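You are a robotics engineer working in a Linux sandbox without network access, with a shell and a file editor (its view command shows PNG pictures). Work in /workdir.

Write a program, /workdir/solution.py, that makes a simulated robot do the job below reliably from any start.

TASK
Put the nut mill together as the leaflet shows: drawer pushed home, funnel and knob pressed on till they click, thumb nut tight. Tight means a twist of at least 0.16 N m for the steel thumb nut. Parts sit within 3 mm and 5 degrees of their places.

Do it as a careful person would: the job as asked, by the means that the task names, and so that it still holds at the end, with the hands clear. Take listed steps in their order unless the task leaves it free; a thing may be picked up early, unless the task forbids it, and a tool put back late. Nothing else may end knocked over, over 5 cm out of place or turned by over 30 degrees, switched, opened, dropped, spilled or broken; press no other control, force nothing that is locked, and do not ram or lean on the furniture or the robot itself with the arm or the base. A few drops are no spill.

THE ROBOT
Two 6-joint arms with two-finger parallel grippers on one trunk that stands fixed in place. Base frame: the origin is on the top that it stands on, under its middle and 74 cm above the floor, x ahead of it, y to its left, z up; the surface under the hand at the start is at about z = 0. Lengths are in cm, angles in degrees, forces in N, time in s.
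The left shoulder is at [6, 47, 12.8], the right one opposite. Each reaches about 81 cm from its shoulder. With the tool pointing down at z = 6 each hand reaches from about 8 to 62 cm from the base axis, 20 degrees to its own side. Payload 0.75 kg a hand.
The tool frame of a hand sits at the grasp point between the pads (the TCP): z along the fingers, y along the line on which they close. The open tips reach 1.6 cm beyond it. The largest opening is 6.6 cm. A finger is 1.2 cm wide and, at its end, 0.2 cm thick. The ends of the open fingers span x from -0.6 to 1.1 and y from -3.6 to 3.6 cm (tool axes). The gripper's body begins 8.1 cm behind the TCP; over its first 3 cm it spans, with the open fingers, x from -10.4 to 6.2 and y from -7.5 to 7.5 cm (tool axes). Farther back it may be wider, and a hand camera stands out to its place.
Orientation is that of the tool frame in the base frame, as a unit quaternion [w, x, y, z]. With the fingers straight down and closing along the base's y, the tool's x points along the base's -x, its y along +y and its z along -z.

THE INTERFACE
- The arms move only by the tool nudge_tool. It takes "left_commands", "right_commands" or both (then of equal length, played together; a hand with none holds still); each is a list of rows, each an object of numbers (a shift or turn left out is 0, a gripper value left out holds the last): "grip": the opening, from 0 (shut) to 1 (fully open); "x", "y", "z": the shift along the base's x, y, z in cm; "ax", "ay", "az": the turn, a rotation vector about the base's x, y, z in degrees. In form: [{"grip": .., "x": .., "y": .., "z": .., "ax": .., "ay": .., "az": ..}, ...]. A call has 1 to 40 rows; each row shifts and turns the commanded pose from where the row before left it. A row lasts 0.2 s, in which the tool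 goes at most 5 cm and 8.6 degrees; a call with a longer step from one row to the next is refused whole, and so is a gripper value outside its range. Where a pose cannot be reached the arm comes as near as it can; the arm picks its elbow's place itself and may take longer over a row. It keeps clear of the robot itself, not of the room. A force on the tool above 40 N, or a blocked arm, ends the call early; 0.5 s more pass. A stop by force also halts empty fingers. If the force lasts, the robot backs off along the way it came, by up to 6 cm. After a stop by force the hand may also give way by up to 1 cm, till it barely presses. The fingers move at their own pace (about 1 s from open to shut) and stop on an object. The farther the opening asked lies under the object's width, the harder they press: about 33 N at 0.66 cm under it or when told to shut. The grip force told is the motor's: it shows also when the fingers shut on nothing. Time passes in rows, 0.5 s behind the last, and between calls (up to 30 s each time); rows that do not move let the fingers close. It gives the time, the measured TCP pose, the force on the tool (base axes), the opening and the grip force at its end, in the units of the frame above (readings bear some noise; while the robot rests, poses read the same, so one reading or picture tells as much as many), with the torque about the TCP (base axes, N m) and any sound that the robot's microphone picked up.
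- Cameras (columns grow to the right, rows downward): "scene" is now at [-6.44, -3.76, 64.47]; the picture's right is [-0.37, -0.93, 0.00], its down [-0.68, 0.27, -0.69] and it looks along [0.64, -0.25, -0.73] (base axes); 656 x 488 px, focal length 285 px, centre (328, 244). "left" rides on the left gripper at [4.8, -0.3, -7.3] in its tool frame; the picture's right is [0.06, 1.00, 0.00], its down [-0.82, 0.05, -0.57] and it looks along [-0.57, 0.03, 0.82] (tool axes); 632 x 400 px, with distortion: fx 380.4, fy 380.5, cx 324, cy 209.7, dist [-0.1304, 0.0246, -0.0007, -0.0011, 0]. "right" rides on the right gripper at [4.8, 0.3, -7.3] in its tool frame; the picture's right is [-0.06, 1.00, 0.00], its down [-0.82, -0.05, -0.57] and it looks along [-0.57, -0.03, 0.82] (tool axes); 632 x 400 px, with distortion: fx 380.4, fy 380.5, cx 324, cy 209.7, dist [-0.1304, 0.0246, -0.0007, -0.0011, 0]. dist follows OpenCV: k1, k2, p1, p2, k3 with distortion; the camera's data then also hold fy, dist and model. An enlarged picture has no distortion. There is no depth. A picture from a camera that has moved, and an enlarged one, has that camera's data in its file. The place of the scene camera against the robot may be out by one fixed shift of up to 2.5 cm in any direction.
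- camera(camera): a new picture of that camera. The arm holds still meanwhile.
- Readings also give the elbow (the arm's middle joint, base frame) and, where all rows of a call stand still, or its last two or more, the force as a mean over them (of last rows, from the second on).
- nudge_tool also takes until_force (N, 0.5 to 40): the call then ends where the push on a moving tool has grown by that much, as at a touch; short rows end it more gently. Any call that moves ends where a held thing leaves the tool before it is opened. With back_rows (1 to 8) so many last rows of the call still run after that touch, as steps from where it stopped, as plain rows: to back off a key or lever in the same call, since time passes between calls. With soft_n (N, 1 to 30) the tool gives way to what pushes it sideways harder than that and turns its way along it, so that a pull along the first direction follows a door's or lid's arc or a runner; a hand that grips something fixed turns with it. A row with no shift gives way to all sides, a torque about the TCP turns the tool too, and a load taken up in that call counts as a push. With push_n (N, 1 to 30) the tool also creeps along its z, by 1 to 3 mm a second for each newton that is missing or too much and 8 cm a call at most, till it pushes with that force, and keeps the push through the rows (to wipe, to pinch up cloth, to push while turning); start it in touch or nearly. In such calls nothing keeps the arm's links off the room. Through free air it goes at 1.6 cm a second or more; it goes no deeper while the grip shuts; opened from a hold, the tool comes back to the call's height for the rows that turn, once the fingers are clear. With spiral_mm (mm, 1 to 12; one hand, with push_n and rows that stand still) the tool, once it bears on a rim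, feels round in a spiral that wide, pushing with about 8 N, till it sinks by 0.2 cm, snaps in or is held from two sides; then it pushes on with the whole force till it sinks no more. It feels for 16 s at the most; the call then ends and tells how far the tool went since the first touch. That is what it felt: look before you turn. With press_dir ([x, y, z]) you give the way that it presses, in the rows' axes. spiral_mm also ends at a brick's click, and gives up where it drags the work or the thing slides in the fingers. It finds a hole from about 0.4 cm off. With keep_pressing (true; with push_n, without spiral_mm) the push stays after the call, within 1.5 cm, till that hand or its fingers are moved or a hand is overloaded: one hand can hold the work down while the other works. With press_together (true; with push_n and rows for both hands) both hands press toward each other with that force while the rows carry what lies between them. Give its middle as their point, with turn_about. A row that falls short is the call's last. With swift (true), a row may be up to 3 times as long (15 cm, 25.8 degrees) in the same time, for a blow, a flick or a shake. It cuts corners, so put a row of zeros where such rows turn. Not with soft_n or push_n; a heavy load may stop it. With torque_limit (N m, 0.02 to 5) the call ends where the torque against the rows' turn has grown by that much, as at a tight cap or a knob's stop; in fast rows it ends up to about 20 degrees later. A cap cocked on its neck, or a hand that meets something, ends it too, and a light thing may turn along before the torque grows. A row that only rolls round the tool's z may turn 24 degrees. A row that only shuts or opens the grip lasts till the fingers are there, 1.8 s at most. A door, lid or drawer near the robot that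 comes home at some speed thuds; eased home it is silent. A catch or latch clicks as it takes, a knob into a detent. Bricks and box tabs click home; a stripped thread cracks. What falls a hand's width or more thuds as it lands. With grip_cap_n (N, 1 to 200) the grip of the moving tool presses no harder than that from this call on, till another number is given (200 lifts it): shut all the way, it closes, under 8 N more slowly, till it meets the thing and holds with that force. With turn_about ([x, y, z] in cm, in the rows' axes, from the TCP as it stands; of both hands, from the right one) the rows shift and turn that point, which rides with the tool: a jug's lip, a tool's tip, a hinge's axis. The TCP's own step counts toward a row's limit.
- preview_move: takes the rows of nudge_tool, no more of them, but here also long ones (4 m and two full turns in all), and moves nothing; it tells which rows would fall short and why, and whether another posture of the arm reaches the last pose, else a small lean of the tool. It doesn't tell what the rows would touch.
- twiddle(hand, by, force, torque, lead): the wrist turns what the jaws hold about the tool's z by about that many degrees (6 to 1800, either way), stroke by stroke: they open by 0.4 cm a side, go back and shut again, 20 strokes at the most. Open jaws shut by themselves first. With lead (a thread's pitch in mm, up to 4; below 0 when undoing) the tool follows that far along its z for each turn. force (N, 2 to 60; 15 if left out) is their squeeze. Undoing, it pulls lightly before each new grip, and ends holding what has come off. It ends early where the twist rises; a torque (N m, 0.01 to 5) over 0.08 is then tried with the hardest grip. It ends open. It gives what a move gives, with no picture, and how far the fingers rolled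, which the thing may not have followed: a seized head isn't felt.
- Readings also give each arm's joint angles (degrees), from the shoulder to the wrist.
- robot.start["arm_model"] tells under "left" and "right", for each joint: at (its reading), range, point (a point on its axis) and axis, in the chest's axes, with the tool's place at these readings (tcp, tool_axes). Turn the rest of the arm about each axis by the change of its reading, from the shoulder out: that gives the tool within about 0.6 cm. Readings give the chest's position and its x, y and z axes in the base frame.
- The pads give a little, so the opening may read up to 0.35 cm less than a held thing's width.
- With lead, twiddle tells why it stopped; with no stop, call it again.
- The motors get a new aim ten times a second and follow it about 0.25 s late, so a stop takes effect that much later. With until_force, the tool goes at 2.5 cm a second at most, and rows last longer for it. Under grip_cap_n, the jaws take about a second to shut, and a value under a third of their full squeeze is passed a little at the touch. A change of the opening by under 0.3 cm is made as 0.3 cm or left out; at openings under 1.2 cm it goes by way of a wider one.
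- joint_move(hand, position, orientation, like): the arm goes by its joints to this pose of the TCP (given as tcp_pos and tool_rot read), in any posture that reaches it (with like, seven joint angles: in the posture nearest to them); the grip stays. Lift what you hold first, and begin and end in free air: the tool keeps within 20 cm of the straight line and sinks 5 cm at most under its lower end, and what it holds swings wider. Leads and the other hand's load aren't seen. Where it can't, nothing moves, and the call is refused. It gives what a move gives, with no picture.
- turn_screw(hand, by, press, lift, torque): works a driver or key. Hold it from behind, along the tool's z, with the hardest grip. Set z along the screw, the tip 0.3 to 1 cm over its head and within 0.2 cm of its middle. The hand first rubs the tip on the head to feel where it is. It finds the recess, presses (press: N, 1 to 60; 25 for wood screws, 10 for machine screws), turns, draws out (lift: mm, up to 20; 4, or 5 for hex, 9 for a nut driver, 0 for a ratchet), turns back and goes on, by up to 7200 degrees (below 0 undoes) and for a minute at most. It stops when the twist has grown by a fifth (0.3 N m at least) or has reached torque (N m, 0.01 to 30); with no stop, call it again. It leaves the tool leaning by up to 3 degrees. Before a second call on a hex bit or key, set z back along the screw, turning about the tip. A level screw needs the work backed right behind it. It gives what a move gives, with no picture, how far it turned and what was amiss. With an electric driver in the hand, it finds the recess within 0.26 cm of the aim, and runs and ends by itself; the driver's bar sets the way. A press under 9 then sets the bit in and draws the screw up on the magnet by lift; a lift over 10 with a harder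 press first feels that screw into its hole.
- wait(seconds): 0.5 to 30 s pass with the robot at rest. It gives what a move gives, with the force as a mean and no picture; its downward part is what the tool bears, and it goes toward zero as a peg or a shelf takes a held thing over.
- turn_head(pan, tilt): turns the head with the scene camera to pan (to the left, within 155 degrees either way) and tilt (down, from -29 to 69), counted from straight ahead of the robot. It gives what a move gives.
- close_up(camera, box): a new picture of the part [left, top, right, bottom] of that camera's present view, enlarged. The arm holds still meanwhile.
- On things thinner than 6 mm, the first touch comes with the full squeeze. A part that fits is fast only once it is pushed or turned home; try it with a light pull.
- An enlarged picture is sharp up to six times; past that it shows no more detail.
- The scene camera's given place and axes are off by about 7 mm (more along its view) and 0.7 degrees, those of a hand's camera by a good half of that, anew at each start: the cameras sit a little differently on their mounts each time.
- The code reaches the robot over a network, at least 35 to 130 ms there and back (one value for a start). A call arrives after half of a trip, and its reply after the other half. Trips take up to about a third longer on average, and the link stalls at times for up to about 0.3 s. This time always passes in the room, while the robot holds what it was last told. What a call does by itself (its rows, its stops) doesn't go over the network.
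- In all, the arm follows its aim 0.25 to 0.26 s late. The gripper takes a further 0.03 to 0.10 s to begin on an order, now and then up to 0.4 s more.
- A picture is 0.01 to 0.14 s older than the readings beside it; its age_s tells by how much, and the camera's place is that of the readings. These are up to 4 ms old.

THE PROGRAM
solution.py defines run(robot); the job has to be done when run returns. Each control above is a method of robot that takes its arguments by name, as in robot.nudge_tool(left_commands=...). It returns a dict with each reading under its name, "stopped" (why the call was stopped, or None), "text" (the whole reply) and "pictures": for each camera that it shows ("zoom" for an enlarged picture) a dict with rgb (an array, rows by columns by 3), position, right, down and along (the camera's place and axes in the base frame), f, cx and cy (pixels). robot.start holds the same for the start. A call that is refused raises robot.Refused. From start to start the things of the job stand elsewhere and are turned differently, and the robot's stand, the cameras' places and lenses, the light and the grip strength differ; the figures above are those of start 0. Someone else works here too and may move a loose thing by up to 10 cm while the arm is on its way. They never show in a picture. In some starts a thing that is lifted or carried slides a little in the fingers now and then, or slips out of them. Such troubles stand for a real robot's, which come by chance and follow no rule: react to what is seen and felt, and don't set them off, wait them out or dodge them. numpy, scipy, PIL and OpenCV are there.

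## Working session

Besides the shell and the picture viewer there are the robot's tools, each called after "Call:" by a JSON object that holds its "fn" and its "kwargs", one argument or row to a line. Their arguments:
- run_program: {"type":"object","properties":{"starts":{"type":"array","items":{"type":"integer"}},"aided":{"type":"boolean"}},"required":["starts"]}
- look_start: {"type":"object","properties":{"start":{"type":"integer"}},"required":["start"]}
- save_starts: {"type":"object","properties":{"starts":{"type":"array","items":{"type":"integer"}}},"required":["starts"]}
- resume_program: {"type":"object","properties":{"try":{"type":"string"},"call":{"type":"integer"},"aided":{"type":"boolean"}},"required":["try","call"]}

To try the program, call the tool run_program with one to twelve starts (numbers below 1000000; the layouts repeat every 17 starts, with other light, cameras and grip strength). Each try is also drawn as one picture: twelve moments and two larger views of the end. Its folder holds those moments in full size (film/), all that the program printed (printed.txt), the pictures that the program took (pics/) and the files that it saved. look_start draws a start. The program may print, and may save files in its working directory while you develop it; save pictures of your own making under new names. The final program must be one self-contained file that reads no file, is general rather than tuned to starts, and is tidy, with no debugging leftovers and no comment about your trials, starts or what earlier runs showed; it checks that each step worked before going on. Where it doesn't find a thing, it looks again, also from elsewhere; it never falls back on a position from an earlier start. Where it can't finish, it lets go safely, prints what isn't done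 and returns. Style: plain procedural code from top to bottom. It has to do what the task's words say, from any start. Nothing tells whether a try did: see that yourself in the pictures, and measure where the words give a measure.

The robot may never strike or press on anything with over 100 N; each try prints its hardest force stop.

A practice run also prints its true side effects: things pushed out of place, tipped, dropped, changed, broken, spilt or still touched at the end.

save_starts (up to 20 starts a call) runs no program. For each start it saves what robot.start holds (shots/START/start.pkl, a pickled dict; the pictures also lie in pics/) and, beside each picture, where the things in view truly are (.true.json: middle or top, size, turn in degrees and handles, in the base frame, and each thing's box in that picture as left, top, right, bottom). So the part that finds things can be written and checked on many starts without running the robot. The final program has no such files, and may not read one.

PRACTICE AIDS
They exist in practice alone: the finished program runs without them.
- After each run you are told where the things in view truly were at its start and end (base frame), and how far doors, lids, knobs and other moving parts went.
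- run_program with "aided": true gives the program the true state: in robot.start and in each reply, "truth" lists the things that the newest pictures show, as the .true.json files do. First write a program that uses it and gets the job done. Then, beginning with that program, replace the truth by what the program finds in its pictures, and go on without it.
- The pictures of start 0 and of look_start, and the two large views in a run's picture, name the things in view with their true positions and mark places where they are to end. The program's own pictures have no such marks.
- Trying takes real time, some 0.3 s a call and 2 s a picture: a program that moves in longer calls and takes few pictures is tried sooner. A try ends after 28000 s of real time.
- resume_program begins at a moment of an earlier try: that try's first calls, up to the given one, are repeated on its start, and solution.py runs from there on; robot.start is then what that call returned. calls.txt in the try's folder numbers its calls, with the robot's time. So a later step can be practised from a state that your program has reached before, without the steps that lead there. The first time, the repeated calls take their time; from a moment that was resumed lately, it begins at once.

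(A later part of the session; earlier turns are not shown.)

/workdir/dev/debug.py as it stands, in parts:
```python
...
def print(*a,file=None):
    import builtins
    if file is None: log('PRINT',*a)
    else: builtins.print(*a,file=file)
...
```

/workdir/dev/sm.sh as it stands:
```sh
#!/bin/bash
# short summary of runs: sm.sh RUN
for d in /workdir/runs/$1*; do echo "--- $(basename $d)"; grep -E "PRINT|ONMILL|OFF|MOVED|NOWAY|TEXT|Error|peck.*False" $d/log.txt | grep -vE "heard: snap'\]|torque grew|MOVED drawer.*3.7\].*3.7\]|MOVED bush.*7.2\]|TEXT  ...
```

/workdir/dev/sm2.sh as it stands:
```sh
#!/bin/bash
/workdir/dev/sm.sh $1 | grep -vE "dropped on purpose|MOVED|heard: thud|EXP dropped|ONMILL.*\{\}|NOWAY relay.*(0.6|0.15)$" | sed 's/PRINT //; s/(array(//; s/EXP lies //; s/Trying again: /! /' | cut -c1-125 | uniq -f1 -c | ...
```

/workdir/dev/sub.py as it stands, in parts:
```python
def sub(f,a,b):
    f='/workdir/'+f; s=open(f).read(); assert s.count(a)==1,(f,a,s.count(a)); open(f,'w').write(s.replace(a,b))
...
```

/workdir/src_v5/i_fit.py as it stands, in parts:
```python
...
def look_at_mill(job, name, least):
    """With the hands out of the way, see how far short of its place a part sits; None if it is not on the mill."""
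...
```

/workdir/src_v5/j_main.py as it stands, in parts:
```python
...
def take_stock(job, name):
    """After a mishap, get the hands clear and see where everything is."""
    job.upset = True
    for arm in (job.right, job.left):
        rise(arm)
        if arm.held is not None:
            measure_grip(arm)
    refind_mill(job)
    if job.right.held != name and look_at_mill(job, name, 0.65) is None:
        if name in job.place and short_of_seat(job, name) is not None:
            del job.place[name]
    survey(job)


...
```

Call:
{"fn": "resume_program", "kwargs": {
  "try": "046_start73",
  "call": 598,
  "aided": true
}}

```text
start 73: the program ran to its end; ended at 1463 s after 301 calls; force stops 0; side effects: none; picture: runs/048_start73/film.png
truly, at the start (base frame, cm): red mill body middle [30.8, -16.1, 9.2], turned -88.0 degrees; wooden mill drawer middle [35.7, 0.6, 2.3], turned -94.0 degrees; toothed ring middle [22.4, 12.0, 1.5], turned 11.0 degrees; brass bush middle [46.0, -0.1, 0.5], turned -173.0 degrees; grinding cone middle [35.4, 11.2, 4.3], turned 16.0 degrees; iron crank middle [34.3, -51.3, 1.1], turned 162.0 degrees; black washer middle [9.6, -25.9, 0.4], turned 43.0 degrees; cream feed funnel middle [38.9, -39.9, 3.2], turned 99.0 degrees; wooden crank knob middle [25.6, -35.6, 1.6], turned -14.0 degrees; steel thumb nut middle [24.9, -28.0, 0.8], turned 144.0 degrees; long sleeve middle [46.0, 46.5, 5.6], turned 90.0 degrees; steel spout middle [38.7, 42.7, 2.0], turned 90.0 degrees; hopper middle [44.5, 33.0, 3.9], turned 90.0 degrees; peg board middle [46.0, 55.5, 1.5], turned -90.0 degrees; long sleeve middle [46.0, 64.5, 5.6], turned 90.0 degrees; green portion slide middle [29.5, 35.3, 1.6], turned 0.0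 degrees
truly, at the end (base frame, cm): red mill body middle [30.8, -16.1, 9.2], turned -88.0 degrees; wooden mill drawer middle [32.8, -16.0, 3.7], turned -88.0 degrees; toothed ring middle [34.7, -16.0, 9.0], turned 92.0 degrees; grinding cone middle [34.7, -16.0, 12.0], turned 2.0 degrees; iron crank middle [34.9, -20.1, 15.8], turned -88.0 degrees; black washer middle [34.8, -16.0, 16.8], turned 20.0 degrees; cream feed funnel middle [34.7, -16.0, 10.7], turned 121.0 degrees; wooden crank knob middle [35.0, -24.6, 16.9], turned -21.0 degrees; steel thumb nut middle [34.7, -16.0, 18.0], turned 105.0 degrees; long sleeve middle [46.0, 46.5, 5.6], turned 90.0 degrees; steel spout middle [38.7, 42.7, 2.0], turned 90.0 degrees; filler base middle [27.5, 55.5, 8.7], turned -90.0 degrees; green portion slide middle [29.5, 35.3, 1.6], turned 0.0 degrees; hopper middle [44.5, 33.0, 3.9], turned 90.0 degrees; long sleeve middle [46.0, 64.5, 5.6], turned 90.0 degrees; peg board middle [46.0, 55.5, 1.5], turned -90.0 degrees
```

```bash
cd /workdir; grep -vE "\]   g |settle|advance" runs/048_start73/log.txt | head -50 | cut -c1-170
```

```text
[598] ===== crank t 981.0 1
[604] spot right 601 cpu 10 ['crank 0.51@602(52,4)', 'crank 0.93@604(42,-38)'] missing [] o 1
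[604] OFF crank -0.06 0.01 2.28 -179.83 -0.05 -7.69
[606] clutter 2925 o 2
[606] relay crank right 8.04 -11.46 -120 margin 0.6
[606] take right crank cost 11.0 [ 15.  21. 105.  -7.  72. -16.]
[608] fit_near crank 0.93 322 -0.03 0.14 -0.23 -0.18 o 3
[620] grip crank w 1.74 0.94 276 -0.00 0.01 -0.03 0.09 1.25 -0.21 o 4
[622] grip crank w 1.74 0.94 275 -0.00 -0.00 0.01 -0.01 -0.14 0.01 o 5
[633] relay crank right 10.07 -13.86 120 margin 0.6
[633] take right crank cost 9.666666666666666 [79. 38. 84. 12. 96. 17.]
[636] fit_near crank 0.86 312 -0.17 0.01 -0.04 0.30 o 6
[644] grip crank w 2.94 0.75 267 -0.06 -0.03 0.16 0.28 0.08 -0.16 o 7
[646] grip crank w 2.94 0.8 300 0.08 0.00 -0.08 0.05 0.38 0.33 o 8
[653] MOVED crank [9.4, -11.8, 5.8] [11.8, -16.0, 1.1] tilt 0
[653] nudge_tool TEXT None ['heard: thud']
[654] take right crank cost 0.0 [ 75.   2. 131.  -0.  46. -44.]
[657] fit_near crank 0.91 384 0.12 -0.09 -0.12 -0.02 o 9
[665] grip crank w 2.94 0.87 440 0.03 0.01 -0.18 0.01 0.97 -0.09 o 10
[668] grip crank w 2.94 0.87 433 -0.01 -0.00 0.04 0.02 0.14 -0.06 o 11
[669] mill right True 0.97 345 -0.03 0.01 0.02 o 12
[685] peck crank True 0.00
[689] mill scene True 0.95 926 0.03 -0.01 -0.02 o 13
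[689] SEAT crank 0.01 sup 0.88 0.00 -0.02 0.01 0.17 4.66 0.56 true ('0.09 -0.01 -0.64 1.00', 4) o 14
[689] ===== washer t 1132.0 116
[689] take right washer cost 0.0 [ 82.  -9. 145.  -0.  44.   8.]
[692] fit_near washer 0.79 470 0.16 -0.07 -0.05 0.00 o 15
[700] grip washer w 2.47 0.84 522 -0.05 0.00 0.00 0.27 -0.12 0.00 o 16
[702] grip washer w 2.47 0.84 529 0.00 0.00 -0.00 0.00 0.21 -0.00 o 17
[703] mill right True 0.94 285 -0.05 -0.03 -0.05 o 18
[714] peck washer True 0.04
[718] mill scene True 0.96 916 0.04 0.03 0.04 o 19
[718] SEAT washer 0.02 sup 0.78 -0.02 -0.05 0.02 1.24 0.39 -20.00 true ('0.00 -0.04 -0.06 23.00', 3) o 20
[718] ===== nut t 1174.0 149
[718] take right nut cost 0.0 [ 46.  -1. 136.  -0.  45. -43.]
[721] fit_near nut 0.77 336 0.08 0.05 -0.15 0.00 o 21
[729] grip nut w 2.89 0.8 407 0.06 0.00 -0.16 -0.08 1.21 -0.00 o 22
[731] grip nut w 2.89 0.74 424 0.02 0.00 -0.03 -0.10 0.42 -0.00 o 23
[732] mill right True 0.96 287 -0.04 -0.05 0.04 o 24
[743] peck nut True 0.83
[744]  roll True 150 0.01 -0.03 0.02 19.44 F 1.60 2.40 6.40 2.83
[748] mill scene True 0.95 849 0.04 0.04 -0.05 o 25
[748] SEAT nut 0.73 sup 0.95 0.02 -0.01 0.73 -2.02 0.01 159.99 true ('0.00 -0.04 0.70 -54.00', 0) o 26
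[751] mill right True 0.97 428 0.00 -0.01 0.30 o 27
[761]  roll True 150 0.02 -0.07 0.03 19.38 F -3.90 -4.40 0.30 2.86
[770]  roll True 150 0.03 -0.02 0.00 19.41 F -6.40 -6.10 1.60 2.86
[776]  roll True 150 0.06 -0.06 -0.06 19.40 F -0.80 -1.00 0.50 2.86
[782]  roll True 150 0.04 -0.05 -0.02 19.21 F 3.70 3.80 -2.60 2.86
[792]  roll True 150 0.0 -0.07 -0.02 19.15 F -4.70 -6.20 0.30 2.86
[797]  roll True 150 0.07 -0.06 0.07 19.10 F -2.60 -2.70 1.90 2.86
```

Call:
{"fn": "resume_program", "kwargs": {
  "try": "046_start75",
  "call": 854,
  "aided": true
}}

```text
start 75: the program ran to its end; ended at 1730 s after 201 calls; force stops 0; side effects: none; picture: runs/049_start75/film.png
truly, at the start (base frame, cm): red mill body middle [28.8, -19.7, 9.2], turned -97.0 degrees; wooden mill drawer middle [16.5, 6.7, 2.3], turned -116.0 degrees; toothed ring middle [38.2, -5.1, 1.5], turned -91.0 degrees; brass bush middle [40.7, 1.4, 0.5], turned -5.0 degrees; grinding cone middle [42.6, 10.0, 4.3], turned 33.0 degrees; iron crank middle [30.5, -50.0, 1.1], turned -105.0 degrees; black washer middle [27.1, -35.0, 0.4], turned 88.0 degrees; cream feed funnel middle [42.7, -41.1, 3.2], turned -82.0 degrees; wooden crank knob middle [12.0, -31.4, 1.6], turned 161.0 degrees; steel thumb nut middle [16.0, -7.6, 0.8], turned -100.0 degrees; long sleeve middle [46.0, 46.5, 5.6], turned 90.0 degrees; steel spout middle [38.7, 42.7, 2.0], turned 90.0 degrees; hopper middle [44.5, 33.0, 3.9], turned 90.0 degrees; peg board middle [46.0, 55.5, 1.5], turned -90.0 degrees; long sleeve middle [46.0, 64.5, 5.6], turned 90.0 degrees; green portion slide middle [29.5, 35.3, 1.6], turned 0.0 degrees
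truly, at the end (base frame, cm): red mill body middle [28.8, -19.7, 9.2], turned -97.0 degrees; wooden mill drawer middle [30.7, -20.0, 3.7], turned -97.0 degrees; toothed ring middle [32.7, -20.2, 9.0], turned -96.0 degrees; grinding cone middle [32.7, -20.2, 12.0], turned 174.0 degrees; iron crank middle [32.2, -24.3, 15.8], turned -96.0 degrees; black washer middle [32.7, -20.2, 16.8], turned 118.0 degrees; cream feed funnel middle [32.7, -20.2, 10.7], turned -66.0 degrees; wooden crank knob middle [31.7, -28.8, 16.9], turned -101.0 degrees; steel thumb nut middle [32.7, -20.2, 18.0], turned -129.0 degrees; long sleeve middle [46.0, 46.5, 5.6], turned 90.0 degrees; steel spout middle [38.7, 42.7, 2.0], turned 90.0 degrees; filler base middle [27.5, 55.5, 8.7], turned -90.0 degrees; green portion slide middle [29.5, 35.3, 1.6], turned 0.0 degrees; hopper middle [44.5, 33.0, 3.9], turned 90.0 degrees; long sleeve middle [46.0, 64.5, 5.6], turned 90.0 degrees; peg board middle [46.0, 55.5, 1.5], turned -90.0 degrees
```

Call:
{"fn": "resume_program", "kwargs": {
  "try": "046_start76",
  "call": 754,
  "aided": true
}}

```text
start 76: the program ran to its end; ended at 1427 s after 90 calls; force stops 0; side effects: none; picture: runs/050_start76/film.png
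truly, at the start (base frame, cm): red mill body middle [28.8, -13.3, 9.2], turned -87.0 degrees; wooden mill drawer middle [16.2, 4.5, 2.3], turned 95.0 degrees; toothed ring middle [32.1, 1.0, 1.5], turned 83.0 degrees; brass bush middle [16.4, 14.5, 0.5], turned 53.0 degrees; grinding cone middle [30.2, 9.4, 4.3], turned 39.0 degrees; iron crank middle [27.1, -28.8, 1.1], turned -90.0 degrees; black washer middle [25.2, -40.2, 0.4], turned 157.0 degrees; cream feed funnel middle [38.5, -35.8, 3.2], turned 111.0 degrees; wooden crank knob middle [9.7, -15.4, 1.6], turned 137.0 degrees; steel thumb nut middle [8.1, -31.3, 0.8], turned 116.0 degrees; long sleeve middle [41.0, 46.5, 5.6], turned 90.0 degrees; steel spout middle [33.7, 42.7, 2.0], turned 90.0 degrees; hopper middle [39.5, 33.0, 3.9], turned 90.0 degrees; peg board middle [41.0, 55.5, 1.5], turned -90.0 degrees; leaflet middle [56.9, 55.5, 13.3], turned -90.0 degrees; long sleeve middle [41.0, 64.5, 5.6], turned 90.0 degrees
truly, at the end (base frame, cm): red mill body middle [28.8, -13.3, 9.2], turned -87.0 degrees; wooden mill drawer middle [30.7, -13.1, 3.7], turned -87.0 degrees; toothed ring middle [32.7, -13.1, 9.0], turned 92.0 degrees; grinding cone middle [32.7, -13.1, 12.0], turned 93.0 degrees; iron crank middle [32.9, -17.3, 15.8], turned -87.0 degrees; black washer middle [32.7, -13.2, 16.8], turned -169.0 degrees; cream feed funnel middle [32.7, -13.1, 10.7], turned 135.0 degrees; wooden crank knob middle [33.2, -21.8, 16.9], turned 70.0 degrees; steel thumb nut middle [32.7, -13.1, 18.0], turned 88.0 degrees; long sleeve middle [41.0, 46.5, 5.6], turned 90.0 degrees; steel spout middle [33.7, 42.7, 2.0], turned 90.0 degrees; hopper middle [39.5, 33.0, 3.9], turned 90.0 degrees; long sleeve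 middle [41.0, 64.5, 5.6], turned 90.0 degrees; green portion slide middle [24.5, 35.3, 1.6], turned 0.0 degrees; filler base middle [22.5, 55.5, 8.7], turned -90.0 degrees; peg board middle [41.0, 55.5, 1.5], turned -90.0 degrees
```

Call:
{"fn": "resume_program", "kwargs": {
  "try": "046_start81",
  "call": 181,
  "aided": true
}}

```text
start 81: the program ran to its end; ended at 1339 s after 541 calls; force stops 0; side effects: none; picture: runs/051_start81/film.png
truly, at the start (base frame, cm): red mill body middle [32.1, -17.0, 9.2], turned -90.0 degrees; wooden mill drawer middle [31.1, -1.7, 2.3], turned -84.0 degrees; toothed ring middle [44.0, -3.7, 1.5], turned -84.0 degrees; brass bush middle [18.6, 3.1, 0.5], turned -56.0 degrees; grinding cone middle [25.5, 9.2, 4.3], turned -131.0 degrees; iron crank middle [26.0, -36.7, 1.1], turned 138.0 degrees; black washer middle [13.3, -10.0, 0.4], turned -127.0 degrees; cream feed funnel middle [42.1, -35.1, 3.2], turned 2.0 degrees; wooden crank knob middle [7.0, -20.0, 1.6], turned 151.0 degrees; steel thumb nut middle [47.3, -21.8, 0.8], turned 125.0 degrees; long sleeve middle [46.0, 46.5, 5.6], turned 90.0 degrees; steel spout middle [38.7, 42.7, 2.0], turned 90.0 degrees; hopper middle [44.5, 33.0, 3.9], turned 90.0 degrees; long sleeve middle [46.0, 64.5, 5.6], turned 90.0 degrees; peg board middle [46.0, 55.5, 1.5], turned -90.0 degrees; green portion slide middle [29.5, 35.3, 1.6], turned 0.0 degrees
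truly, at the end (base frame, cm): red mill body middle [32.1, -17.0, 9.2], turned -90.0 degrees; wooden mill drawer middle [34.0, -17.1, 3.7], turned -90.0 degrees; toothed ring middle [36.0, -17.0, 9.0], turned -91.0 degrees; grinding cone middle [36.0, -17.0, 12.0], turned 180.0 degrees; iron crank middle [36.0, -21.1, 15.8], turned -90.0 degrees; black washer middle [36.1, -17.0, 16.8], turned -152.0 degrees; cream feed funnel middle [36.0, -17.0, 10.7], turned -2.0 degrees; wooden crank knob middle [36.0, -25.7, 16.9], turned 80.0 degrees; steel thumb nut middle [36.0, -17.0, 18.0], turned 146.0 degrees; long sleeve middle [46.0, 46.5, 5.6], turned 90.0 degrees; steel spout middle [38.7, 42.7, 2.0], turned 90.0 degrees; filler base middle [27.5, 55.5, 8.7], turned -90.0 degrees; green portion slide middle [29.5, 35.3, 1.6], turned 0.0 degrees; hopper middle [44.5, 33.0, 3.9], turned 90.0 degrees; long sleeve middle [46.0, 64.5, 5.6], turned 90.0 degrees; peg board middle [46.0, 55.5, 1.5], turned -90.0 degrees
```

```bash
cd /workdir; for r in 049 050 051; do dev/sm2.sh $r; done
```

```text
--- 049_start75
[862] nudge_tool TEXT None ["right hand out of reach, approached as far as the arm can: row 2 (row 2: the arm would meet the 
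      3 [863] nudge_tool TEXT None ["right hand out of reach, approached as far as the arm can: row 1 (row 1: the arm would m
[866] ! the fingers met something on their way to the knob.
      3 [884] nudge_tool TEXT None ["right hand out of reach, approached as far as the arm can: row 1 (row 1: the arm would m
[889] ! the fingers met something on their way to the knob.
[907] nudge_tool TEXT None ["right hand out of reach, approached as far as the arm can: row 2 (row 2: the arm would meet the 
      2 [908] nudge_tool TEXT None ["right hand out of reach, approached as far as the arm can: row 1 (row 1: the arm would m
[910] ! the fingers met something on their way to the knob.
      4 [928] nudge_tool TEXT None ["right hand out of reach, approached as far as the arm can: row 1 (row 1: the arm would m
[933] ! the fingers met something on their way to the knob.
[1055] The nut mill is assembled.
[1055] SEAT knob -0.05 sup 0.98 0.02 0.06 -0.14 -1.53 -0.02 -39.82 true ('0.10 0.09 -0.11 -4.00', 4) o 48
--- 050_start76
[844] The nut mill is assembled.
[844] SEAT knob 0.04 sup 0.91 0.02 0.12 -0.05 -0.78 -0.27 -19.54 true ('0.14 0.05 -0.21 157.00', 4) o 19
--- 051_start81
[191] OFF drawer 1.66 3.64 6.18 -65.42 71.69 -65.47
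[223] ! the drawer needs another hold.
[575] peck nut False 1.05
[722] The nut mill is assembled.
[722] SEAT knob 0.04 sup 0.94 0.07 0.04 -0.13 -1.05 0.06 19.50 true ('0.12 0.00 -0.21 170.00', 4) o 76
```

```bash
cd /workdir; awk -F'[][]' '$2>=750 && $2<=1025' runs/046_start76/log.txt | grep -E "SEAT|PRINT|=====|ONMILL|OFF|take|relay" | cut -c1-170; grep -h "SEAT" runs/0[45]*/log.txt | awk '{n=$3; s=$6; if ($4!="None") a[n]=a[n]" "s} END{for(n in a) print n, a[n]}' | python3 -c "
import sys,numpy as np
for l in sys.stdin:
    n,*v=l.split(); v=np.sort(np.array(v,float)); print(n,len(v),v[:8],np.median(v))"
```

```text
[754] SEAT nut 0.07 sup 0.98 0.00 -0.00 0.07 -2.32 0.40 159.98 true ('0.01 -0.00 0.00 85.00', 0) o 108
[754] ===== knob t 1282.3 1428
[754] NOWAY relay knob 0.6
[754] NOWAY relay knob 0.15
[754] NOWAY relay knob -0.3
[754] PRINT Trying again: the knob is out of reach.
[758] SEAT knob None sup 0.39 0.00 0.00 0.00 0.00 0.00 0.00 true ('2.28 -6.77 -16.41 170.00', 76) o 112
[761] OFF knob -0.35 -1.56 1.82 -47.93 -85.38 0.00
[761] ===== knob t 1289.7 1443
[761] NOWAY relay knob 0.6
[761] NOWAY relay knob 0.15
[761] NOWAY relay knob -0.3
[761] PRINT Trying again: the knob is out of reach.
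[765] SEAT knob None sup 0.23 0.00 0.00 0.00 0.00 0.00 0.00 true ('2.28 -6.77 -16.41 170.00', 76) o 118
[773] ONMILL 773 cpu 11 {} o 120
[773] ===== knob t 1300.1 1506
[845] relay knob right 9.00 -12.00 60 margin 0.6
[845] take right knob cost 3.0 [ 62.  -6. 143. -38.  27.  24.]
[847] PRINT Trying again: the knob needs another hold.
[847] ===== knob t 1520.5 1730
[847] NOWAY relay knob 0.6
[847] NOWAY relay knob 0.15
[847] NOWAY relay knob -0.3
[847] PRINT Trying again: the knob is out of reach.
[853] SEAT knob None sup 0.36 0.00 0.00 0.00 0.00 0.00 0.00 true ('2.28 -6.77 -16.41 170.00', 76) o 139
[861] ONMILL 861 cpu 8 {} o 141
[861] ===== knob t 1536.3 1778
[941] PRINT Trying again: the knob cannot be found.
[945] SEAT knob None sup 0.28 0.00 0.00 0.00 0.00 0.00 0.00 true ('2.28 -6.77 -16.41 170.00', 76) o 159
[948] OFF knob -0.35 -1.56 1.81 -47.82 -85.40 0.00
[948] ===== knob t 1754.3 1990
[948] NOWAY relay knob 0.6
[948] NOWAY relay knob 0.15
[948] NOWAY relay knob -0.3
[948] PRINT Trying again: the knob is out of reach.
[952] SEAT knob None sup 0.26 0.00 0.00 0.00 0.00 0.00 0.00 true ('2.28 -6.77 -16.41 170.00', 76) o 165
[955] OFF knob -0.34 -1.54 1.85 -47.82 -85.40 0.00
[955] ===== knob t 1764.1 2002
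[955] NOWAY relay knob 0.6
[955] NOWAY relay knob 0.15
[955] NOWAY relay knob -0.3
[955] PRINT Trying again: the knob is out of reach.
[959] SEAT knob -0.02 sup 0.69 0.03 0.39 -0.03 -0.62 0.92 83.33 true ('2.28 -6.77 -16.41 170.00', 76) o 171
[961] ===== knob t 1774.2 2010
[1020] SEAT knob 0.01 sup 0.57 0.04 0.36 -0.04 -0.63 1.14 83.07 true ('2.28 -6.77 -16.41 170.00', 76) o 176
[1023] PRINT Trying again: the knob is not where it was.
funnel 64 [0.86 0.86 0.87 0.87 0.87 0.88 0.88 0.88] 0.9
nut 64 [0.91 0.91 0.92 0.92 0.92 0.92 0.92 0.92] 0.96
washer 33 [0.67 0.7  0.71 0.73 0.77 0.77 0.77 0.78] 0.81
ring 33 [0.7  0.72 0.73 0.74 0.74 0.75 0.75 0.75] 0.77
bush 33 [0.78 0.86 0.88 0.89 0.9  0.9  0.9  0.9 ] 0.95
knob 107 [0.57 0.69 0.7  0.8  0.8  0.81 0.81 0.81] 0.94
crank 33 [0.57 0.62 0.72 0.72 0.73 0.73 0.73 0.73] 0.75
cone 32 [0.86 0.87 0.88 0.88 0.88 0.88 0.89 0.89] 0.9
drawer 68 [0.78 0.8  0.8  0.81 0.81 0.81 0.82 0.82] 0.86
list(SEATS)) 0 [] nan
numpy/_core/fromnumeric.py:3860: RuntimeWarning: Mean of empty slice.
  return _methods._mean(a, axis=axis, dtype=dtype,
numpy/_core/_methods.py:144: RuntimeWarning: invalid value encountered in scalar divide
  ret = ret.dtype.type(ret / rcount)
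```

```bash
cd /workdir; python3 - <<'E'
exec(open('dev/sub.py').read())
sub('src/j_main.py',"look_at_mill(job, name, 0.65) is None","look_at_mill(job, name, 0.78 if name == 'knob' else 0.65) is None")
E
dev/mk.sh debug hooks
```

```text
2558 solution.py
```

Call:
{"fn": "run_program", "kwargs": {
  "starts": [83,84,85,86,87,88,89,90,91,92,93,94],
  "aided": true
}}

```text
start 83: the program ran to its end; ended at 1252 s after 799 calls; force stops 0; side effects: none; picture: runs/052_start83/film.png
truly, at the start (base frame, cm): red mill body middle [29.7, -17.0, 9.2], turned -90.0 degrees; wooden mill drawer middle [25.1, 1.7, 2.3], turned -118.0 degrees; toothed ring middle [45.7, -5.2, 1.5], turned 92.0 degrees; brass bush middle [41.3, 19.7, 0.5], turned -163.0 degrees; grinding cone middle [38.0, 11.8, 4.3], turned 161.0 degrees; iron crank middle [28.7, -36.7, 1.1], turned 79.0 degrees; black washer middle [46.4, -14.5, 0.4], turned -157.0 degrees; cream feed funnel middle [43.8, -33.1, 3.2], turned 94.0 degrees; wooden crank knob middle [11.4, -27.7, 1.6], turned -52.0 degrees; steel thumb nut middle [37.1, -45.1, 0.8], turned 131.0 degrees; long sleeve middle [46.0, 46.5, 5.6], turned 90.0 degrees; steel spout middle [38.7, 42.7, 2.0], turned 90.0 degrees; hopper middle [44.5, 33.0, 3.9], turned 90.0 degrees; long sleeve middle [46.0, 64.5, 5.6], turned 90.0 degrees; peg board middle [46.0, 55.5, 1.5], turned -90.0 degrees; green portion slide middle [29.5, 35.3, 1.6], turned 0.0 degrees
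truly, at the end (base frame, cm): red mill body middle [29.7, -17.0, 9.2], turned -90.0 degrees; wooden mill drawer middle [31.6, -16.9, 3.7], turned -90.0 degrees; toothed ring middle [33.5, -17.0, 9.0], turned 90.0 degrees; grinding cone middle [33.6, -17.0, 12.0], turned 180.0 degrees; iron crank middle [33.6, -21.1, 15.8], turned -90.0 degrees; black washer middle [33.6, -17.0, 16.8], turned -130.0 degrees; cream feed funnel middle [33.6, -17.0, 10.7], turned 141.0 degrees; wooden crank knob middle [33.6, -25.6, 16.9], turned -107.0 degrees; steel thumb nut middle [33.6, -17.0, 18.0], turned 173.0 degrees; long sleeve middle [46.0, 46.5, 5.6], turned 90.0 degrees; steel spout middle [38.7, 42.7, 2.0], turned 90.0 degrees; filler base middle [27.5, 55.5, 8.7], turned -90.0 degrees; green portion slide middle [29.5, 35.3, 1.6], turned 0.0 degrees; hopper middle [44.5, 33.0, 3.9], turned 90.0 degrees; long sleeve middle [46.0, 64.5, 5.6], turned 90.0 degrees; peg board middle [46.0, 55.5, 1.5], turned -90.0 degrees

start 84: the program ran to its end; ended at 1111 s after 683 calls; force stops 0; side effects: none; picture: runs/052_start84/film.png
truly, at the start (base frame, cm): red mill body middle [31.6, -17.6, 9.2], turned -87.0 degrees; wooden mill drawer middle [21.4, 6.3, 2.3], turned 69.0 degrees; toothed ring middle [33.9, 5.2, 1.5], turned -91.0 degrees; brass bush middle [41.6, 10.0, 0.5], turned 83.0 degrees; grinding cone middle [43.7, -3.5, 4.3], turned 22.0 degrees; iron crank middle [2.3, -28.6, 1.1], turned 113.0 degrees; black washer middle [21.0, -32.7, 0.4], turned 153.0 degrees; cream feed funnel middle [40.0, -39.7, 3.2], turned 159.0 degrees; wooden crank knob middle [24.7, -45.5, 1.6], turned 141.0 degrees; steel thumb nut middle [47.1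, -17.5, 0.8], turned 4.0 degrees; long sleeve middle [46.0, 46.5, 5.6], turned 90.0 degrees; steel spout middle [38.7, 42.7, 2.0], turned 90.0 degrees; hopper middle [44.5, 33.0, 3.9], turned 90.0 degrees; peg board middle [46.0, 55.5, 1.5], turned -90.0 degrees; green portion slide middle [29.5, 35.3, 1.6], turned 0.0 degrees; long sleeve middle [46.0, 64.5, 5.6], turned 90.0 degrees
truly, at the end (base frame, cm): red mill body middle [31.6, -17.6, 9.2], turned -87.0 degrees; wooden mill drawer middle [33.6, -17.4, 3.7], turned -87.0 degrees; toothed ring middle [35.5, -17.4, 9.0], turned -87.0 degrees; brass bush middle [35.6, -17.3, 7.2], turned -9.0 degrees; grinding cone middle [35.5, -17.4, 12.0], turned 4.0 degrees; iron crank middle [35.8, -21.5, 15.8], turned -86.0 degrees; black washer middle [35.6, -17.4, 16.8], turned 151.0 degrees; cream feed funnel middle [35.5, -17.4, 10.7], turned 178.0 degrees; wooden crank knob middle [36.1, -26.0, 16.9], turned 171.0 degrees; steel thumb nut middle [35.5, -17.4, 18.0], turned 51.0 degrees; long sleeve middle [46.0, 46.5, 5.6], turned 90.0 degrees; steel spout middle [38.7, 42.7, 2.0], turned 90.0 degrees; filler base middle [27.5, 55.5, 8.7], turned -90.0 degrees; green portion slide middle [29.5, 35.3, 1.6], turned 0.0 degrees; hopper middle [44.5, 33.0, 3.9], turned 90.0 degrees; long sleeve middle [46.0, 64.5, 5.6], turned 90.0 degrees

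start 85: the program ran to its end; ended at 1317 s after 803 calls; force stops 0; side effects: none; picture: runs/052_start85/film.png
truly, at the start (base frame, cm): red mill body middle [33.6, -17.5, 9.2], turned -94.0 degrees; wooden mill drawer middle [28.9, 3.2, 2.3], turned -100.0 degrees; toothed ring middle [47.5, 10.5, 1.5], turned -2.0 degrees; brass bush middle [32.3, 13.6, 0.5], turned -131.0 degrees; grinding cone middle [37.2, 14.9, 4.3], turned -84.0 degrees; iron crank middle [25.3, -36.6, 1.1], turned -56.0 degrees; black washer middle [43.5, -4.6, 0.4], turned -29.0 degrees; cream feed funnel middle [40.2, -34.2, 3.2], turned 100.0 degrees; wooden crank knob middle [39.2, -48.6, 1.6], turned 163.0 degrees; steel thumb nut middle [19.1, -26.2, 0.8], turned -89.0 degrees; green hopper lid middle [29.5, 23.0, 1.6], turned 90.0 degrees; leaflet middle [61.5, -15.8, 13.3], turned -89.0 degrees; hopper middle [44.5, 33.0, 3.9], turned 90.0 degrees; green portion slide middle [29.5, 35.3, 1.6], turned 0.0 degrees
truly, at the end (base frame, cm): red mill body middle [33.6, -17.5, 9.2], turned -94.0 degrees; wooden mill drawer middle [35.6, -17.7, 3.7], turned -94.0 degrees; toothed ring middle [37.5, -17.8, 9.0], turned -94.0 degrees; grinding cone middle [37.5, -17.8, 12.0], turned 86.0 degrees; iron crank middle [37.3, -21.9, 15.8], turned -94.0 degrees; black washer middle [37.6, -17.8, 16.8], turned 101.0 degrees; cream feed funnel middle [37.5, -17.8, 10.7], turned 96.0 degrees; wooden crank knob middle [37.0, -26.4, 16.9], turned -1.0 degrees; steel thumb nut middle [37.5, -17.8, 18.0], turned -113.0 degrees; long sleeve middle [46.0, 46.5, 5.6], turned 90.0 degrees; steel spout middle [38.7, 42.7, 2.0], turned 90.0 degrees; filler base middle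 [27.5, 55.5, 8.7], turned -90.0 degrees; green portion slide middle [29.5, 35.3, 1.6], turned 0.0 degrees; hopper middle [44.5, 33.0, 3.9], turned 90.0 degrees; long sleeve middle [46.0, 64.5, 5.6], turned 90.0 degrees; peg board middle [46.0, 55.5, 1.5], turned -90.0 degrees

start 86: the program ran to its end; ended at 1246 s after 747 calls; force stops 0; side effects: none; picture: runs/052_start86/film.png
truly, at the start (base frame, cm): red mill body middle [32.1, -17.0, 9.2], turned -90.0 degrees; wooden mill drawer middle [18.5, 2.3, 2.3], turned -122.0 degrees; toothed ring middle [49.3, 12.0, 1.5], turned 171.0 degrees; brass bush middle [39.4, 0.1, 0.5], turned 114.0 degrees; grinding cone middle [14.8, -10.9, 4.3], turned 179.0 degrees; iron crank middle [46.9, -15.4, 1.1], turned 89.0 degrees; black washer middle [4.2, -32.4, 0.4], turned 139.0 degrees; cream feed funnel middle [36.5, -33.2, 3.2], turned 90.0 degrees; wooden crank knob middle [33.3, -48.3, 1.6], turned -88.0 degrees; steel thumb nut middle [11.8, -16.8, 0.8], turned 129.0 degrees; long sleeve middle [46.0, 46.5, 5.6], turned 90.0 degrees; steel spout middle [38.7, 42.7, 2.0], turned 90.0 degrees; filler base middle [27.5, 55.5, 8.7], turned -90.0 degrees; green portion slide middle [29.5, 35.3, 1.6], turned 0.0 degrees; hopper middle [44.5, 33.0, 3.9], turned 90.0 degrees; long sleeve middle [46.0, 64.5, 5.6], turned 90.0 degrees
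truly, at the end (base frame, cm): red mill body middle [32.1, -17.0, 9.2], turned -90.0 degrees; wooden mill drawer middle [34.0, -17.1, 3.7], turned -90.0 degrees; toothed ring middle [36.0, -17.0, 9.0], turned 90.0 degrees; brass bush middle [36.1, -17.0, 7.2], turned -9.0 degrees; grinding cone middle [36.0, -17.0, 12.0], turned 180.0 degrees; iron crank middle [36.0, -21.1, 15.8], turned -90.0 degrees; black washer middle [36.1, -17.0, 16.8], turned 113.0 degrees; cream feed funnel middle [36.0, -17.0, 10.7], turned 88.0 degrees; wooden crank knob middle [36.0, -25.7, 16.9], turned -59.0 degrees; steel thumb nut middle [36.0, -17.0, 18.0], turned 107.0 degrees; long sleeve middle [46.0, 46.5, 5.6], turned 90.0 degrees; steel spout middle [38.7, 42.7, 2.0], turned 90.0 degrees; filler base middle [27.5, 55.5, 8.7], turned -90.0 degrees; green portion slide middle [29.5, 35.3, 1.6], turned 0.0 degrees; hopper middle [44.5, 33.0, 3.9], turned 90.0 degrees; long sleeve middle [46.0, 64.5, 5.6], turned 90.0 degrees

start 87: the program ran to its end; ended at 1036 s after 668 calls; force stops 0; side effects: none; picture: runs/052_start87/film.png
truly, at the start (base frame, cm): red mill body middle [32.1, -16.2, 9.2], turned -92.0 degrees; wooden mill drawer middle [15.1, 4.4, 2.3], turned 177.0 degrees; toothed ring middle [38.3, 11.2, 1.5], turned 21.0 degrees; brass bush middle [46.4, -11.0, 0.5], turned 135.0 degrees; grinding cone middle [46.0, 16.8, 4.3], turned 15.0 degrees; iron crank middle [21.3, -34.1, 1.1], turned 97.0 degrees; black washer middle [35.8, -0.2, 0.4], turned -89.0 degrees; cream feed funnel middle [42.8, -37.6, 3.2], turned -164.0 degrees; wooden crank knob middle [11.5, -15.2, 1.6], turned 119.0 degrees; steel thumb nut middle [33.7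, -49.4, 0.8], turned -30.0 degrees; green hopper lid middle [29.5, 23.0, 1.6], turned 90.0 degrees; hopper middle [44.5, 33.0, 3.9], turned 90.0 degrees; green portion slide middle [29.5, 35.3, 1.6], turned 0.0 degrees; leaflet middle [61.4, -20.8, 13.3], turned -90.0 degrees; steel spout middle [38.7, 42.7, 2.0], turned 90.0 degrees; long sleeve middle [46.0, 46.5, 5.6], turned 90.0 degrees
truly, at the end (base frame, cm): red mill body middle [32.1, -16.2, 9.2], turned -92.0 degrees; wooden mill drawer middle [34.1, -16.2, 3.7], turned -92.0 degrees; toothed ring middle [36.1, -16.3, 9.0], turned -93.0 degrees; brass bush middle [36.0, -16.3, 7.2], turned 167.0 degrees; grinding cone middle [36.0, -16.3, 12.0], turned -93.0 degrees; iron crank middle [35.9, -20.5, 15.8], turned -93.0 degrees; black washer middle [36.1, -16.4, 16.8], turned -14.0 degrees; cream feed funnel middle [36.0, -16.3, 10.7], turned -151.0 degrees; wooden crank knob middle [35.7, -25.0, 16.9], turned 47.0 degrees; steel thumb nut middle [36.0, -16.3, 18.0], turned 28.0 degrees; long sleeve middle [46.0, 46.5, 5.6], turned 90.0 degrees; steel spout middle [38.7, 42.7, 2.0], turned 90.0 degrees; green portion slide middle [29.5, 35.3, 1.6], turned 0.0 degrees; hopper middle [44.5, 33.0, 3.9], turned 90.0 degrees; filler base middle [27.5, 55.5, 8.7], turned -90.0 degrees; green hopper lid middle [29.5, 23.0, 1.6], turned 90.0 degrees

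start 88: the program ran to its end; ended at 1108 s after 667 calls; force stops 0; side effects: none; picture: runs/052_start88/film.png
truly, at the start (base frame, cm): red mill body middle [31.7, -15.1, 9.2], turned -78.0 degrees; wooden mill drawer middle [21.6, 5.3, 2.3], turned 49.0 degrees; toothed ring middle [36.8, 1.3, 1.5], turned -167.0 degrees; brass bush middle [40.7, 8.7, 0.5], turned -11.0 degrees; grinding cone middle [35.5, 11.0, 4.3], turned 12.0 degrees; iron crank middle [22.4, -32.4, 1.1], turned 95.0 degrees; black washer middle [14.4, -35.4, 0.4], turned -5.0 degrees; cream feed funnel middle [37.5, -37.4, 3.2], turned -7.0 degrees; wooden crank knob middle [24.2, -41.9, 1.6], turned 138.0 degrees; steel thumb nut middle [12.5, -22.4, 0.8], turned -167.0 degrees; long sleeve middle [46.0, 46.5, 5.6], turned 90.0 degrees; steel spout middle [38.7, 42.7, 2.0], turned 90.0 degrees; hopper middle [44.5, 33.0, 3.9], turned 90.0 degrees; long sleeve middle [46.0, 64.5, 5.6], turned 90.0 degrees; peg board middle [46.0, 55.5, 1.5], turned -90.0 degrees; leaflet middle [61.8, 55.5, 13.3], turned -90.0 degrees
truly, at the end (base frame, cm): red mill body middle [31.7, -15.0, 9.2], turned -78.0 degrees; wooden mill drawer middle [33.6, -14.5, 3.7], turned -78.0 degrees; toothed ring middle [35.5, -14.3, 9.0], turned 102.0 degrees; grinding cone middle [35.6, -14.2, 12.0], turned 12.0 degrees; iron crank middle [36.5, -18.2, 15.8], turned -78.0 degrees; black washer middle [35.6, -14.2, 16.8], turned 7.0 degrees; cream feed funnel middle [35.6, -14.2, 10.7], turned 2.0 degrees; wooden crank knob middle [37.5, -22.7, 16.9], turned 159.0 degrees; steel thumb nut middle [35.6, -14.2, 18.0], turned 170.0 degrees; long sleeve middle [46.0, 46.5, 5.6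], turned 90.0 degrees; steel spout middle [38.7, 42.7, 2.0], turned 90.0 degrees; filler base middle [27.5, 55.5, 8.7], turned -90.0 degrees; green portion slide middle [29.5, 35.3, 1.6], turned 0.0 degrees; hopper middle [44.5, 33.0, 3.9], turned 90.0 degrees; long sleeve middle [46.0, 64.5, 5.6], turned 90.0 degrees; peg board middle [46.0, 55.5, 1.5], turned -90.0 degrees

start 89: the program ran to its end; ended at 1227 s after 759 calls; force stops 0; side effects: none; picture: runs/052_start89/film.png
truly, at the start (base frame, cm): red mill body middle [33.5, -16.0, 9.2], turned -88.0 degrees; wooden mill drawer middle [29.6, -0.5, 2.3], turned -90.0 degrees; toothed ring middle [44.5, -0.1, 1.5], turned 130.0 degrees; brass bush middle [33.0, 8.3, 0.5], turned -160.0 degrees; grinding cone middle [43.5, 13.2, 4.3], turned -122.0 degrees; iron crank middle [37.4, -48.8, 1.1], turned 1.0 degrees; black washer middle [46.2, -29.2, 0.4], turned 152.0 degrees; cream feed funnel middle [34.6, -37.3, 3.2], turned 106.0 degrees; wooden crank knob middle [13.3, -32.3, 1.6], turned -89.0 degrees; steel thumb nut middle [18.2, -27.5, 0.8], turned 20.0 degrees; leaflet middle [61.2, -19.4, 13.3], turned -90.0 degrees; green hopper lid middle [29.5, 23.0, 1.6], turned 90.0 degrees; hopper middle [44.5, 33.0, 3.9], turned 90.0 degrees; green portion slide middle [29.5, 35.3, 1.6], turned 0.0 degrees
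truly, at the end (base frame, cm): red mill body middle [33.5, -16.0, 9.2], turned -88.0 degrees; wooden mill drawer middle [35.4, -16.0, 3.7], turned -88.0 degrees; toothed ring middle [37.3, -15.9, 9.0], turned 91.0 degrees; brass bush middle [37.4, -15.8, 7.2], turned 134.0 degrees; grinding cone middle [37.3, -15.8, 12.0], turned -178.0 degrees; iron crank middle [37.5, -20.0, 15.8], turned -88.0 degrees; black washer middle [37.3, -15.9, 16.8], turned -100.0 degrees; cream feed funnel middle [37.4, -15.8, 10.7], turned 123.0 degrees; wooden crank knob middle [37.7, -24.5, 16.9], turned -158.0 degrees; steel thumb nut middle [37.4, -15.8, 18.0], turned 4.0 degrees; long sleeve middle [46.0, 46.5, 5.6], turned 90.0 degrees; steel spout middle [38.7, 42.7, 2.0], turned 90.0 degrees; filler base middle [27.5, 55.5, 8.7], turned -90.0 degrees; green portion slide middle [29.5, 35.3, 1.6], turned 0.0 degrees; hopper middle [44.5, 33.0, 3.9], turned 90.0 degrees; long sleeve middle [46.0, 64.5, 5.6], turned 90.0 degrees

start 90: the program ran to its end; ended at 1075 s after 686 calls; force stops 0; side effects: none; picture: runs/052_start90/film.png
truly, at the start (base frame, cm): red mill body middle [30.8, -16.1, 9.2], turned -88.0 degrees; wooden mill drawer middle [35.7, 0.6, 2.3], turned -94.0 degrees; toothed ring middle [22.4, 12.0, 1.5], turned 11.0 degrees; grinding cone middle [35.4, 11.2, 4.3], turned 16.0 degrees; iron crank middle [34.3, -51.3, 1.1], turned 162.0 degrees; black washer middle [9.6, -25.9, 0.4], turned 43.0 degrees; cream feed funnel middle [38.9, -39.9, 3.2], turned 99.0 degrees; wooden crank knob middle [25.6, -35.6, 1.6], turned -14.0 degrees; steel thumb nut middle [24.9, -28.0, 0.8], turned 144.0 degrees; long sleeve middle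 [46.0, 46.5, 5.6], turned 90.0 degrees; steel spout middle [38.7, 42.7, 2.0], turned 90.0 degrees; hopper middle [44.5, 33.0, 3.9], turned 90.0 degrees; peg board middle [46.0, 55.5, 1.5], turned -90.0 degrees; green portion slide middle [29.5, 35.3, 1.6], turned 0.0 degrees; long sleeve middle [46.0, 64.5, 5.6], turned 90.0 degrees; filler base middle [27.5, 55.5, 8.7], turned -90.0 degrees
truly, at the end (base frame, cm): red mill body middle [30.8, -16.1, 9.2], turned -88.0 degrees; wooden mill drawer middle [32.8, -16.1, 3.7], turned -88.0 degrees; toothed ring middle [34.7, -16.0, 9.0], turned -88.0 degrees; grinding cone middle [34.7, -16.0, 12.0], turned -87.0 degrees; iron crank middle [34.9, -20.1, 15.8], turned -87.0 degrees; black washer middle [34.7, -16.1, 16.8], turned 35.0 degrees; cream feed funnel middle [34.7, -16.0, 10.7], turned 119.0 degrees; wooden crank knob middle [35.1, -24.6, 16.9], turned -24.0 degrees; steel thumb nut middle [34.7, -16.0, 18.0], turned 105.0 degrees; long sleeve middle [46.0, 46.5, 5.6], turned 90.0 degrees; steel spout middle [38.7, 42.7, 2.0], turned 90.0 degrees; filler base middle [27.5, 55.5, 8.7], turned -90.0 degrees; green portion slide middle [29.5, 35.3, 1.6], turned 0.0 degrees; hopper middle [44.5, 33.0, 3.9], turned 90.0 degrees; long sleeve middle [46.0, 64.5, 5.6], turned 90.0 degrees; peg board middle [46.0, 55.5, 1.5], turned -90.0 degrees

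start 91: the program ran to its end; ended at 1033 s after 613 calls; force stops 0; side effects: none; picture: runs/052_start91/film.png
truly, at the start (base frame, cm): red mill body middle [26.6, -17.6, 9.2], turned -94.0 degrees; wooden mill drawer middle [20.2, -0.1, 2.3], turned 87.0 degrees; toothed ring middle [37.7, -0.6, 1.5], turned -41.0 degrees; grinding cone middle [30.2, 10.0, 4.3], turned 104.0 degrees; iron crank middle [20.8, -39.1, 1.1], turned 161.0 degrees; black washer middle [12.5, -31.0, 0.4], turned -46.0 degrees; cream feed funnel middle [36.0, -38.5, 3.2], turned 71.0 degrees; wooden crank knob middle [6.7, -21.9, 1.6], turned 51.0 degrees; steel thumb nut middle [23.8, -32.1, 0.8], turned -74.0 degrees; long sleeve middle [41.0, 46.5, 5.6], turned 90.0 degrees; steel spout middle [33.7, 42.7, 2.0], turned 90.0 degrees; hopper middle [39.5, 33.0, 3.9], turned 90.0 degrees; peg board middle [41.0, 55.5, 1.5], turned -90.0 degrees; leaflet middle [56.9, 55.5, 13.3], turned -90.0 degrees; long sleeve middle [41.0, 64.5, 5.6], turned 90.0 degrees; green portion slide middle [24.5, 35.3, 1.6], turned 0.0 degrees
truly, at the end (base frame, cm): red mill body middle [26.6, -17.6, 9.2], turned -94.0 degrees; wooden mill drawer middle [28.6, -17.8, 3.7], turned -94.0 degrees; toothed ring middle [30.5, -17.9, 9.0], turned -94.0 degrees; brass bush middle [30.5, -17.9, 7.2], turned -21.0 degrees; grinding cone middle [30.5, -17.9, 12.0], turned 177.0 degrees; iron crank middle [30.3, -22.0, 15.8], turned -93.0 degrees; black washer middle [30.5, -18.0, 16.8], turned -82.0 degrees; cream feed funnel middle [30.5, -17.9, 10.7], turned 77.0 degrees; wooden crank knob middle [30.0, -26.5, 16.9], turned -7.0 degrees; steel thumb nut middle [30.5,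 -17.9, 18.0], turned -18.0 degrees; long sleeve middle [41.0, 46.5, 5.6], turned 90.0 degrees; steel spout middle [33.7, 42.7, 2.0], turned 90.0 degrees; hopper middle [39.5, 33.0, 3.9], turned 90.0 degrees; green portion slide middle [24.5, 35.3, 1.6], turned 0.0 degrees; filler base middle [22.5, 55.5, 8.7], turned -90.0 degrees; peg board middle [41.0, 55.5, 1.5], turned -90.0 degrees

start 92: the program ran to its end; ended at 1021 s after 635 calls; force stops 0; side effects: none; picture: runs/052_start92/film.png
truly, at the start (base frame, cm): red mill body middle [28.8, -19.7, 9.2], turned -97.0 degrees; wooden mill drawer middle [16.5, 6.7, 2.3], turned -116.0 degrees; toothed ring middle [38.2, -5.1, 1.5], turned -91.0 degrees; brass bush middle [40.7, 1.4, 0.5], turned -5.0 degrees; grinding cone middle [42.6, 10.0, 4.3], turned 33.0 degrees; iron crank middle [30.5, -50.0, 1.1], turned -105.0 degrees; black washer middle [27.1, -35.0, 0.4], turned 88.0 degrees; cream feed funnel middle [42.7, -41.1, 3.2], turned -82.0 degrees; wooden crank knob middle [12.0, -31.4, 1.6], turned 161.0 degrees; steel thumb nut middle [16.0, -7.6, 0.8], turned -100.0 degrees; long sleeve middle [46.0, 46.5, 5.6], turned 90.0 degrees; steel spout middle [38.7, 42.7, 2.0], turned 90.0 degrees; hopper middle [44.5, 33.0, 3.9], turned 90.0 degrees; long sleeve middle [46.0, 64.5, 5.6], turned 90.0 degrees; peg board middle [46.0, 55.5, 1.5], turned -90.0 degrees; green portion slide middle [29.5, 35.3, 1.6], turned 0.0 degrees
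truly, at the end (base frame, cm): red mill body middle [28.8, -19.7, 9.2], turned -97.0 degrees; wooden mill drawer middle [30.7, -19.9, 3.7], turned -97.0 degrees; toothed ring middle [32.7, -20.2, 9.0], turned -97.0 degrees; brass bush middle [32.6, -20.2, 7.2], turned -20.0 degrees; grinding cone middle [32.7, -20.2, 12.0], turned -7.0 degrees; iron crank middle [32.2, -24.3, 15.8], turned -97.0 degrees; black washer middle [32.7, -20.2, 16.8], turned 111.0 degrees; cream feed funnel middle [32.7, -20.2, 10.7], turned -72.0 degrees; wooden crank knob middle [31.6, -28.7, 16.9], turned 103.0 degrees; steel thumb nut middle [32.7, -20.2, 18.0], turned -126.0 degrees; long sleeve middle [46.0, 46.5, 5.6], turned 90.0 degrees; steel spout middle [38.7, 42.7, 2.0], turned 90.0 degrees; filler base middle [27.5, 55.5, 8.7], turned -90.0 degrees; green portion slide middle [29.5, 35.3, 1.6], turned 0.0 degrees; hopper middle [44.5, 33.0, 3.9], turned 90.0 degrees; peg board middle [46.0, 55.5, 1.5], turned -90.0 degrees

start 93: the program ran to its end; ended at 1064 s after 681 calls; force stops 0; side effects: none; picture: runs/052_start93/film.png
truly, at the start (base frame, cm): red mill body middle [28.8, -13.3, 9.2], turned -87.0 degrees; wooden mill drawer middle [16.2, 4.5, 2.3], turned 95.0 degrees; toothed ring middle [32.1, 1.0, 1.5], turned 83.0 degrees; brass bush middle [16.4, 14.5, 0.5], turned 53.0 degrees; grinding cone middle [30.2, 9.4, 4.3], turned 39.0 degrees; iron crank middle [27.1, -28.8, 1.1], turned -90.0 degrees; black washer middle [25.2, -40.2, 0.4], turned 157.0 degrees; cream feed funnel middle [38.5, -35.8, 3.2], turned 111.0 degrees; wooden crank knob middle [9.7, -15.4, 1.6], turned 137.0 degrees; steel thumb nut middle [8.1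, -31.3, 0.8], turned 116.0 degrees; long sleeve middle [41.0, 46.5, 5.6], turned 90.0 degrees; steel spout middle [33.7, 42.7, 2.0], turned 90.0 degrees; hopper middle [39.5, 33.0, 3.9], turned 90.0 degrees; peg board middle [41.0, 55.5, 1.5], turned -90.0 degrees; leaflet middle [56.9, 55.5, 13.3], turned -90.0 degrees; long sleeve middle [41.0, 64.5, 5.6], turned 90.0 degrees
truly, at the end (base frame, cm): red mill body middle [28.8, -13.3, 9.2], turned -87.0 degrees; wooden mill drawer middle [30.7, -13.2, 3.7], turned -87.0 degrees; toothed ring middle [32.7, -13.2, 9.0], turned 93.0 degrees; grinding cone middle [32.7, -13.2, 12.0], turned 3.0 degrees; iron crank middle [32.9, -17.3, 15.8], turned -87.0 degrees; black washer middle [32.7, -13.2, 16.8], turned -149.0 degrees; cream feed funnel middle [32.7, -13.2, 10.7], turned 113.0 degrees; wooden crank knob middle [33.1, -21.8, 16.9], turned 110.0 degrees; steel thumb nut middle [32.7, -13.2, 18.0], turned 100.0 degrees; long sleeve middle [41.0, 46.5, 5.6], turned 90.0 degrees; steel spout middle [33.7, 42.7, 2.0], turned 90.0 degrees; hopper middle [39.5, 33.0, 3.9], turned 90.0 degrees; green portion slide middle [24.5, 35.3, 1.6], turned 0.0 degrees; filler base middle [22.5, 55.5, 8.7], turned -90.0 degrees; peg board middle [41.0, 55.5, 1.5], turned -90.0 degrees; leaflet middle [56.9, 55.5, 13.3], turned -90.0 degrees

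start 94: the program ran to its end; ended at 986 s after 616 calls; force stops 0; side effects: none; picture: runs/052_start94/film.png
truly, at the start (base frame, cm): red mill body middle [34.4, -21.2, 9.2], turned -99.0 degrees; wooden mill drawer middle [28.5, 0.4, 2.3], turned 46.0 degrees; toothed ring middle [44.7, -5.1, 1.5], turned -103.0 degrees; brass bush middle [15.6, -13.6, 0.5], turned -22.0 degrees; grinding cone middle [41.1, 10.5, 4.3], turned -83.0 degrees; iron crank middle [29.8, -37.3, 1.1], turned -9.0 degrees; black washer middle [19.6, -12.5, 0.4], turned -86.0 degrees; cream feed funnel middle [43.0, -39.7, 3.2], turned 92.0 degrees; wooden crank knob middle [18.1, -32.8, 1.6], turned -126.0 degrees; steel thumb nut middle [18.2, -26.6, 0.8], turned -147.0 degrees; long sleeve middle [46.0, 41.5, 5.6], turned 90.0 degrees; long sleeve middle [46.0, 59.5, 5.6], turned 90.0 degrees; steel spout middle [38.7, 37.7, 2.0], turned 90.0 degrees; peg board middle [46.0, 50.5, 1.5], turned -90.0 degrees; filler base middle [27.5, 50.5, 8.7], turned -90.0 degrees; leaflet middle [61.9, 50.5, 13.3], turned -90.0 degrees
truly, at the end (base frame, cm): red mill body middle [34.5, -21.2, 9.2], turned -99.0 degrees; wooden mill drawer middle [36.4, -21.4, 3.7], turned -99.0 degrees; toothed ring middle [38.3, -21.8, 9.0], turned 81.0 degrees; grinding cone middle [38.3, -21.8, 12.0], turned 170.0 degrees; iron crank middle [37.6, -25.8, 15.8], turned -100.0 degrees; black washer middle [38.4, -21.8, 16.8], turned -122.0 degrees; cream feed funnel middle [38.3, -21.8, 10.7], turned 96.0 degrees; wooden crank knob middle [36.9, -30.3, 16.9], turned -145.0 degrees; steel thumb nut middle [38.3, -21.8, 18.0], turned -175.0 degrees; long sleeve middle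 [46.0, 41.5, 5.6], turned 90.0 degrees; filler base middle [27.5, 50.5, 8.7], turned -90.0 degrees; steel spout middle [38.7, 37.7, 2.0], turned 90.0 degrees; long sleeve middle [46.0, 59.5, 5.6], turned 90.0 degrees; green portion slide middle [29.5, 30.3, 1.6], turned 0.0 degrees; peg board middle [46.0, 50.5, 1.5], turned -90.0 degrees; hopper middle [44.5, 28.0, 3.9], turned 90.0 degrees
```

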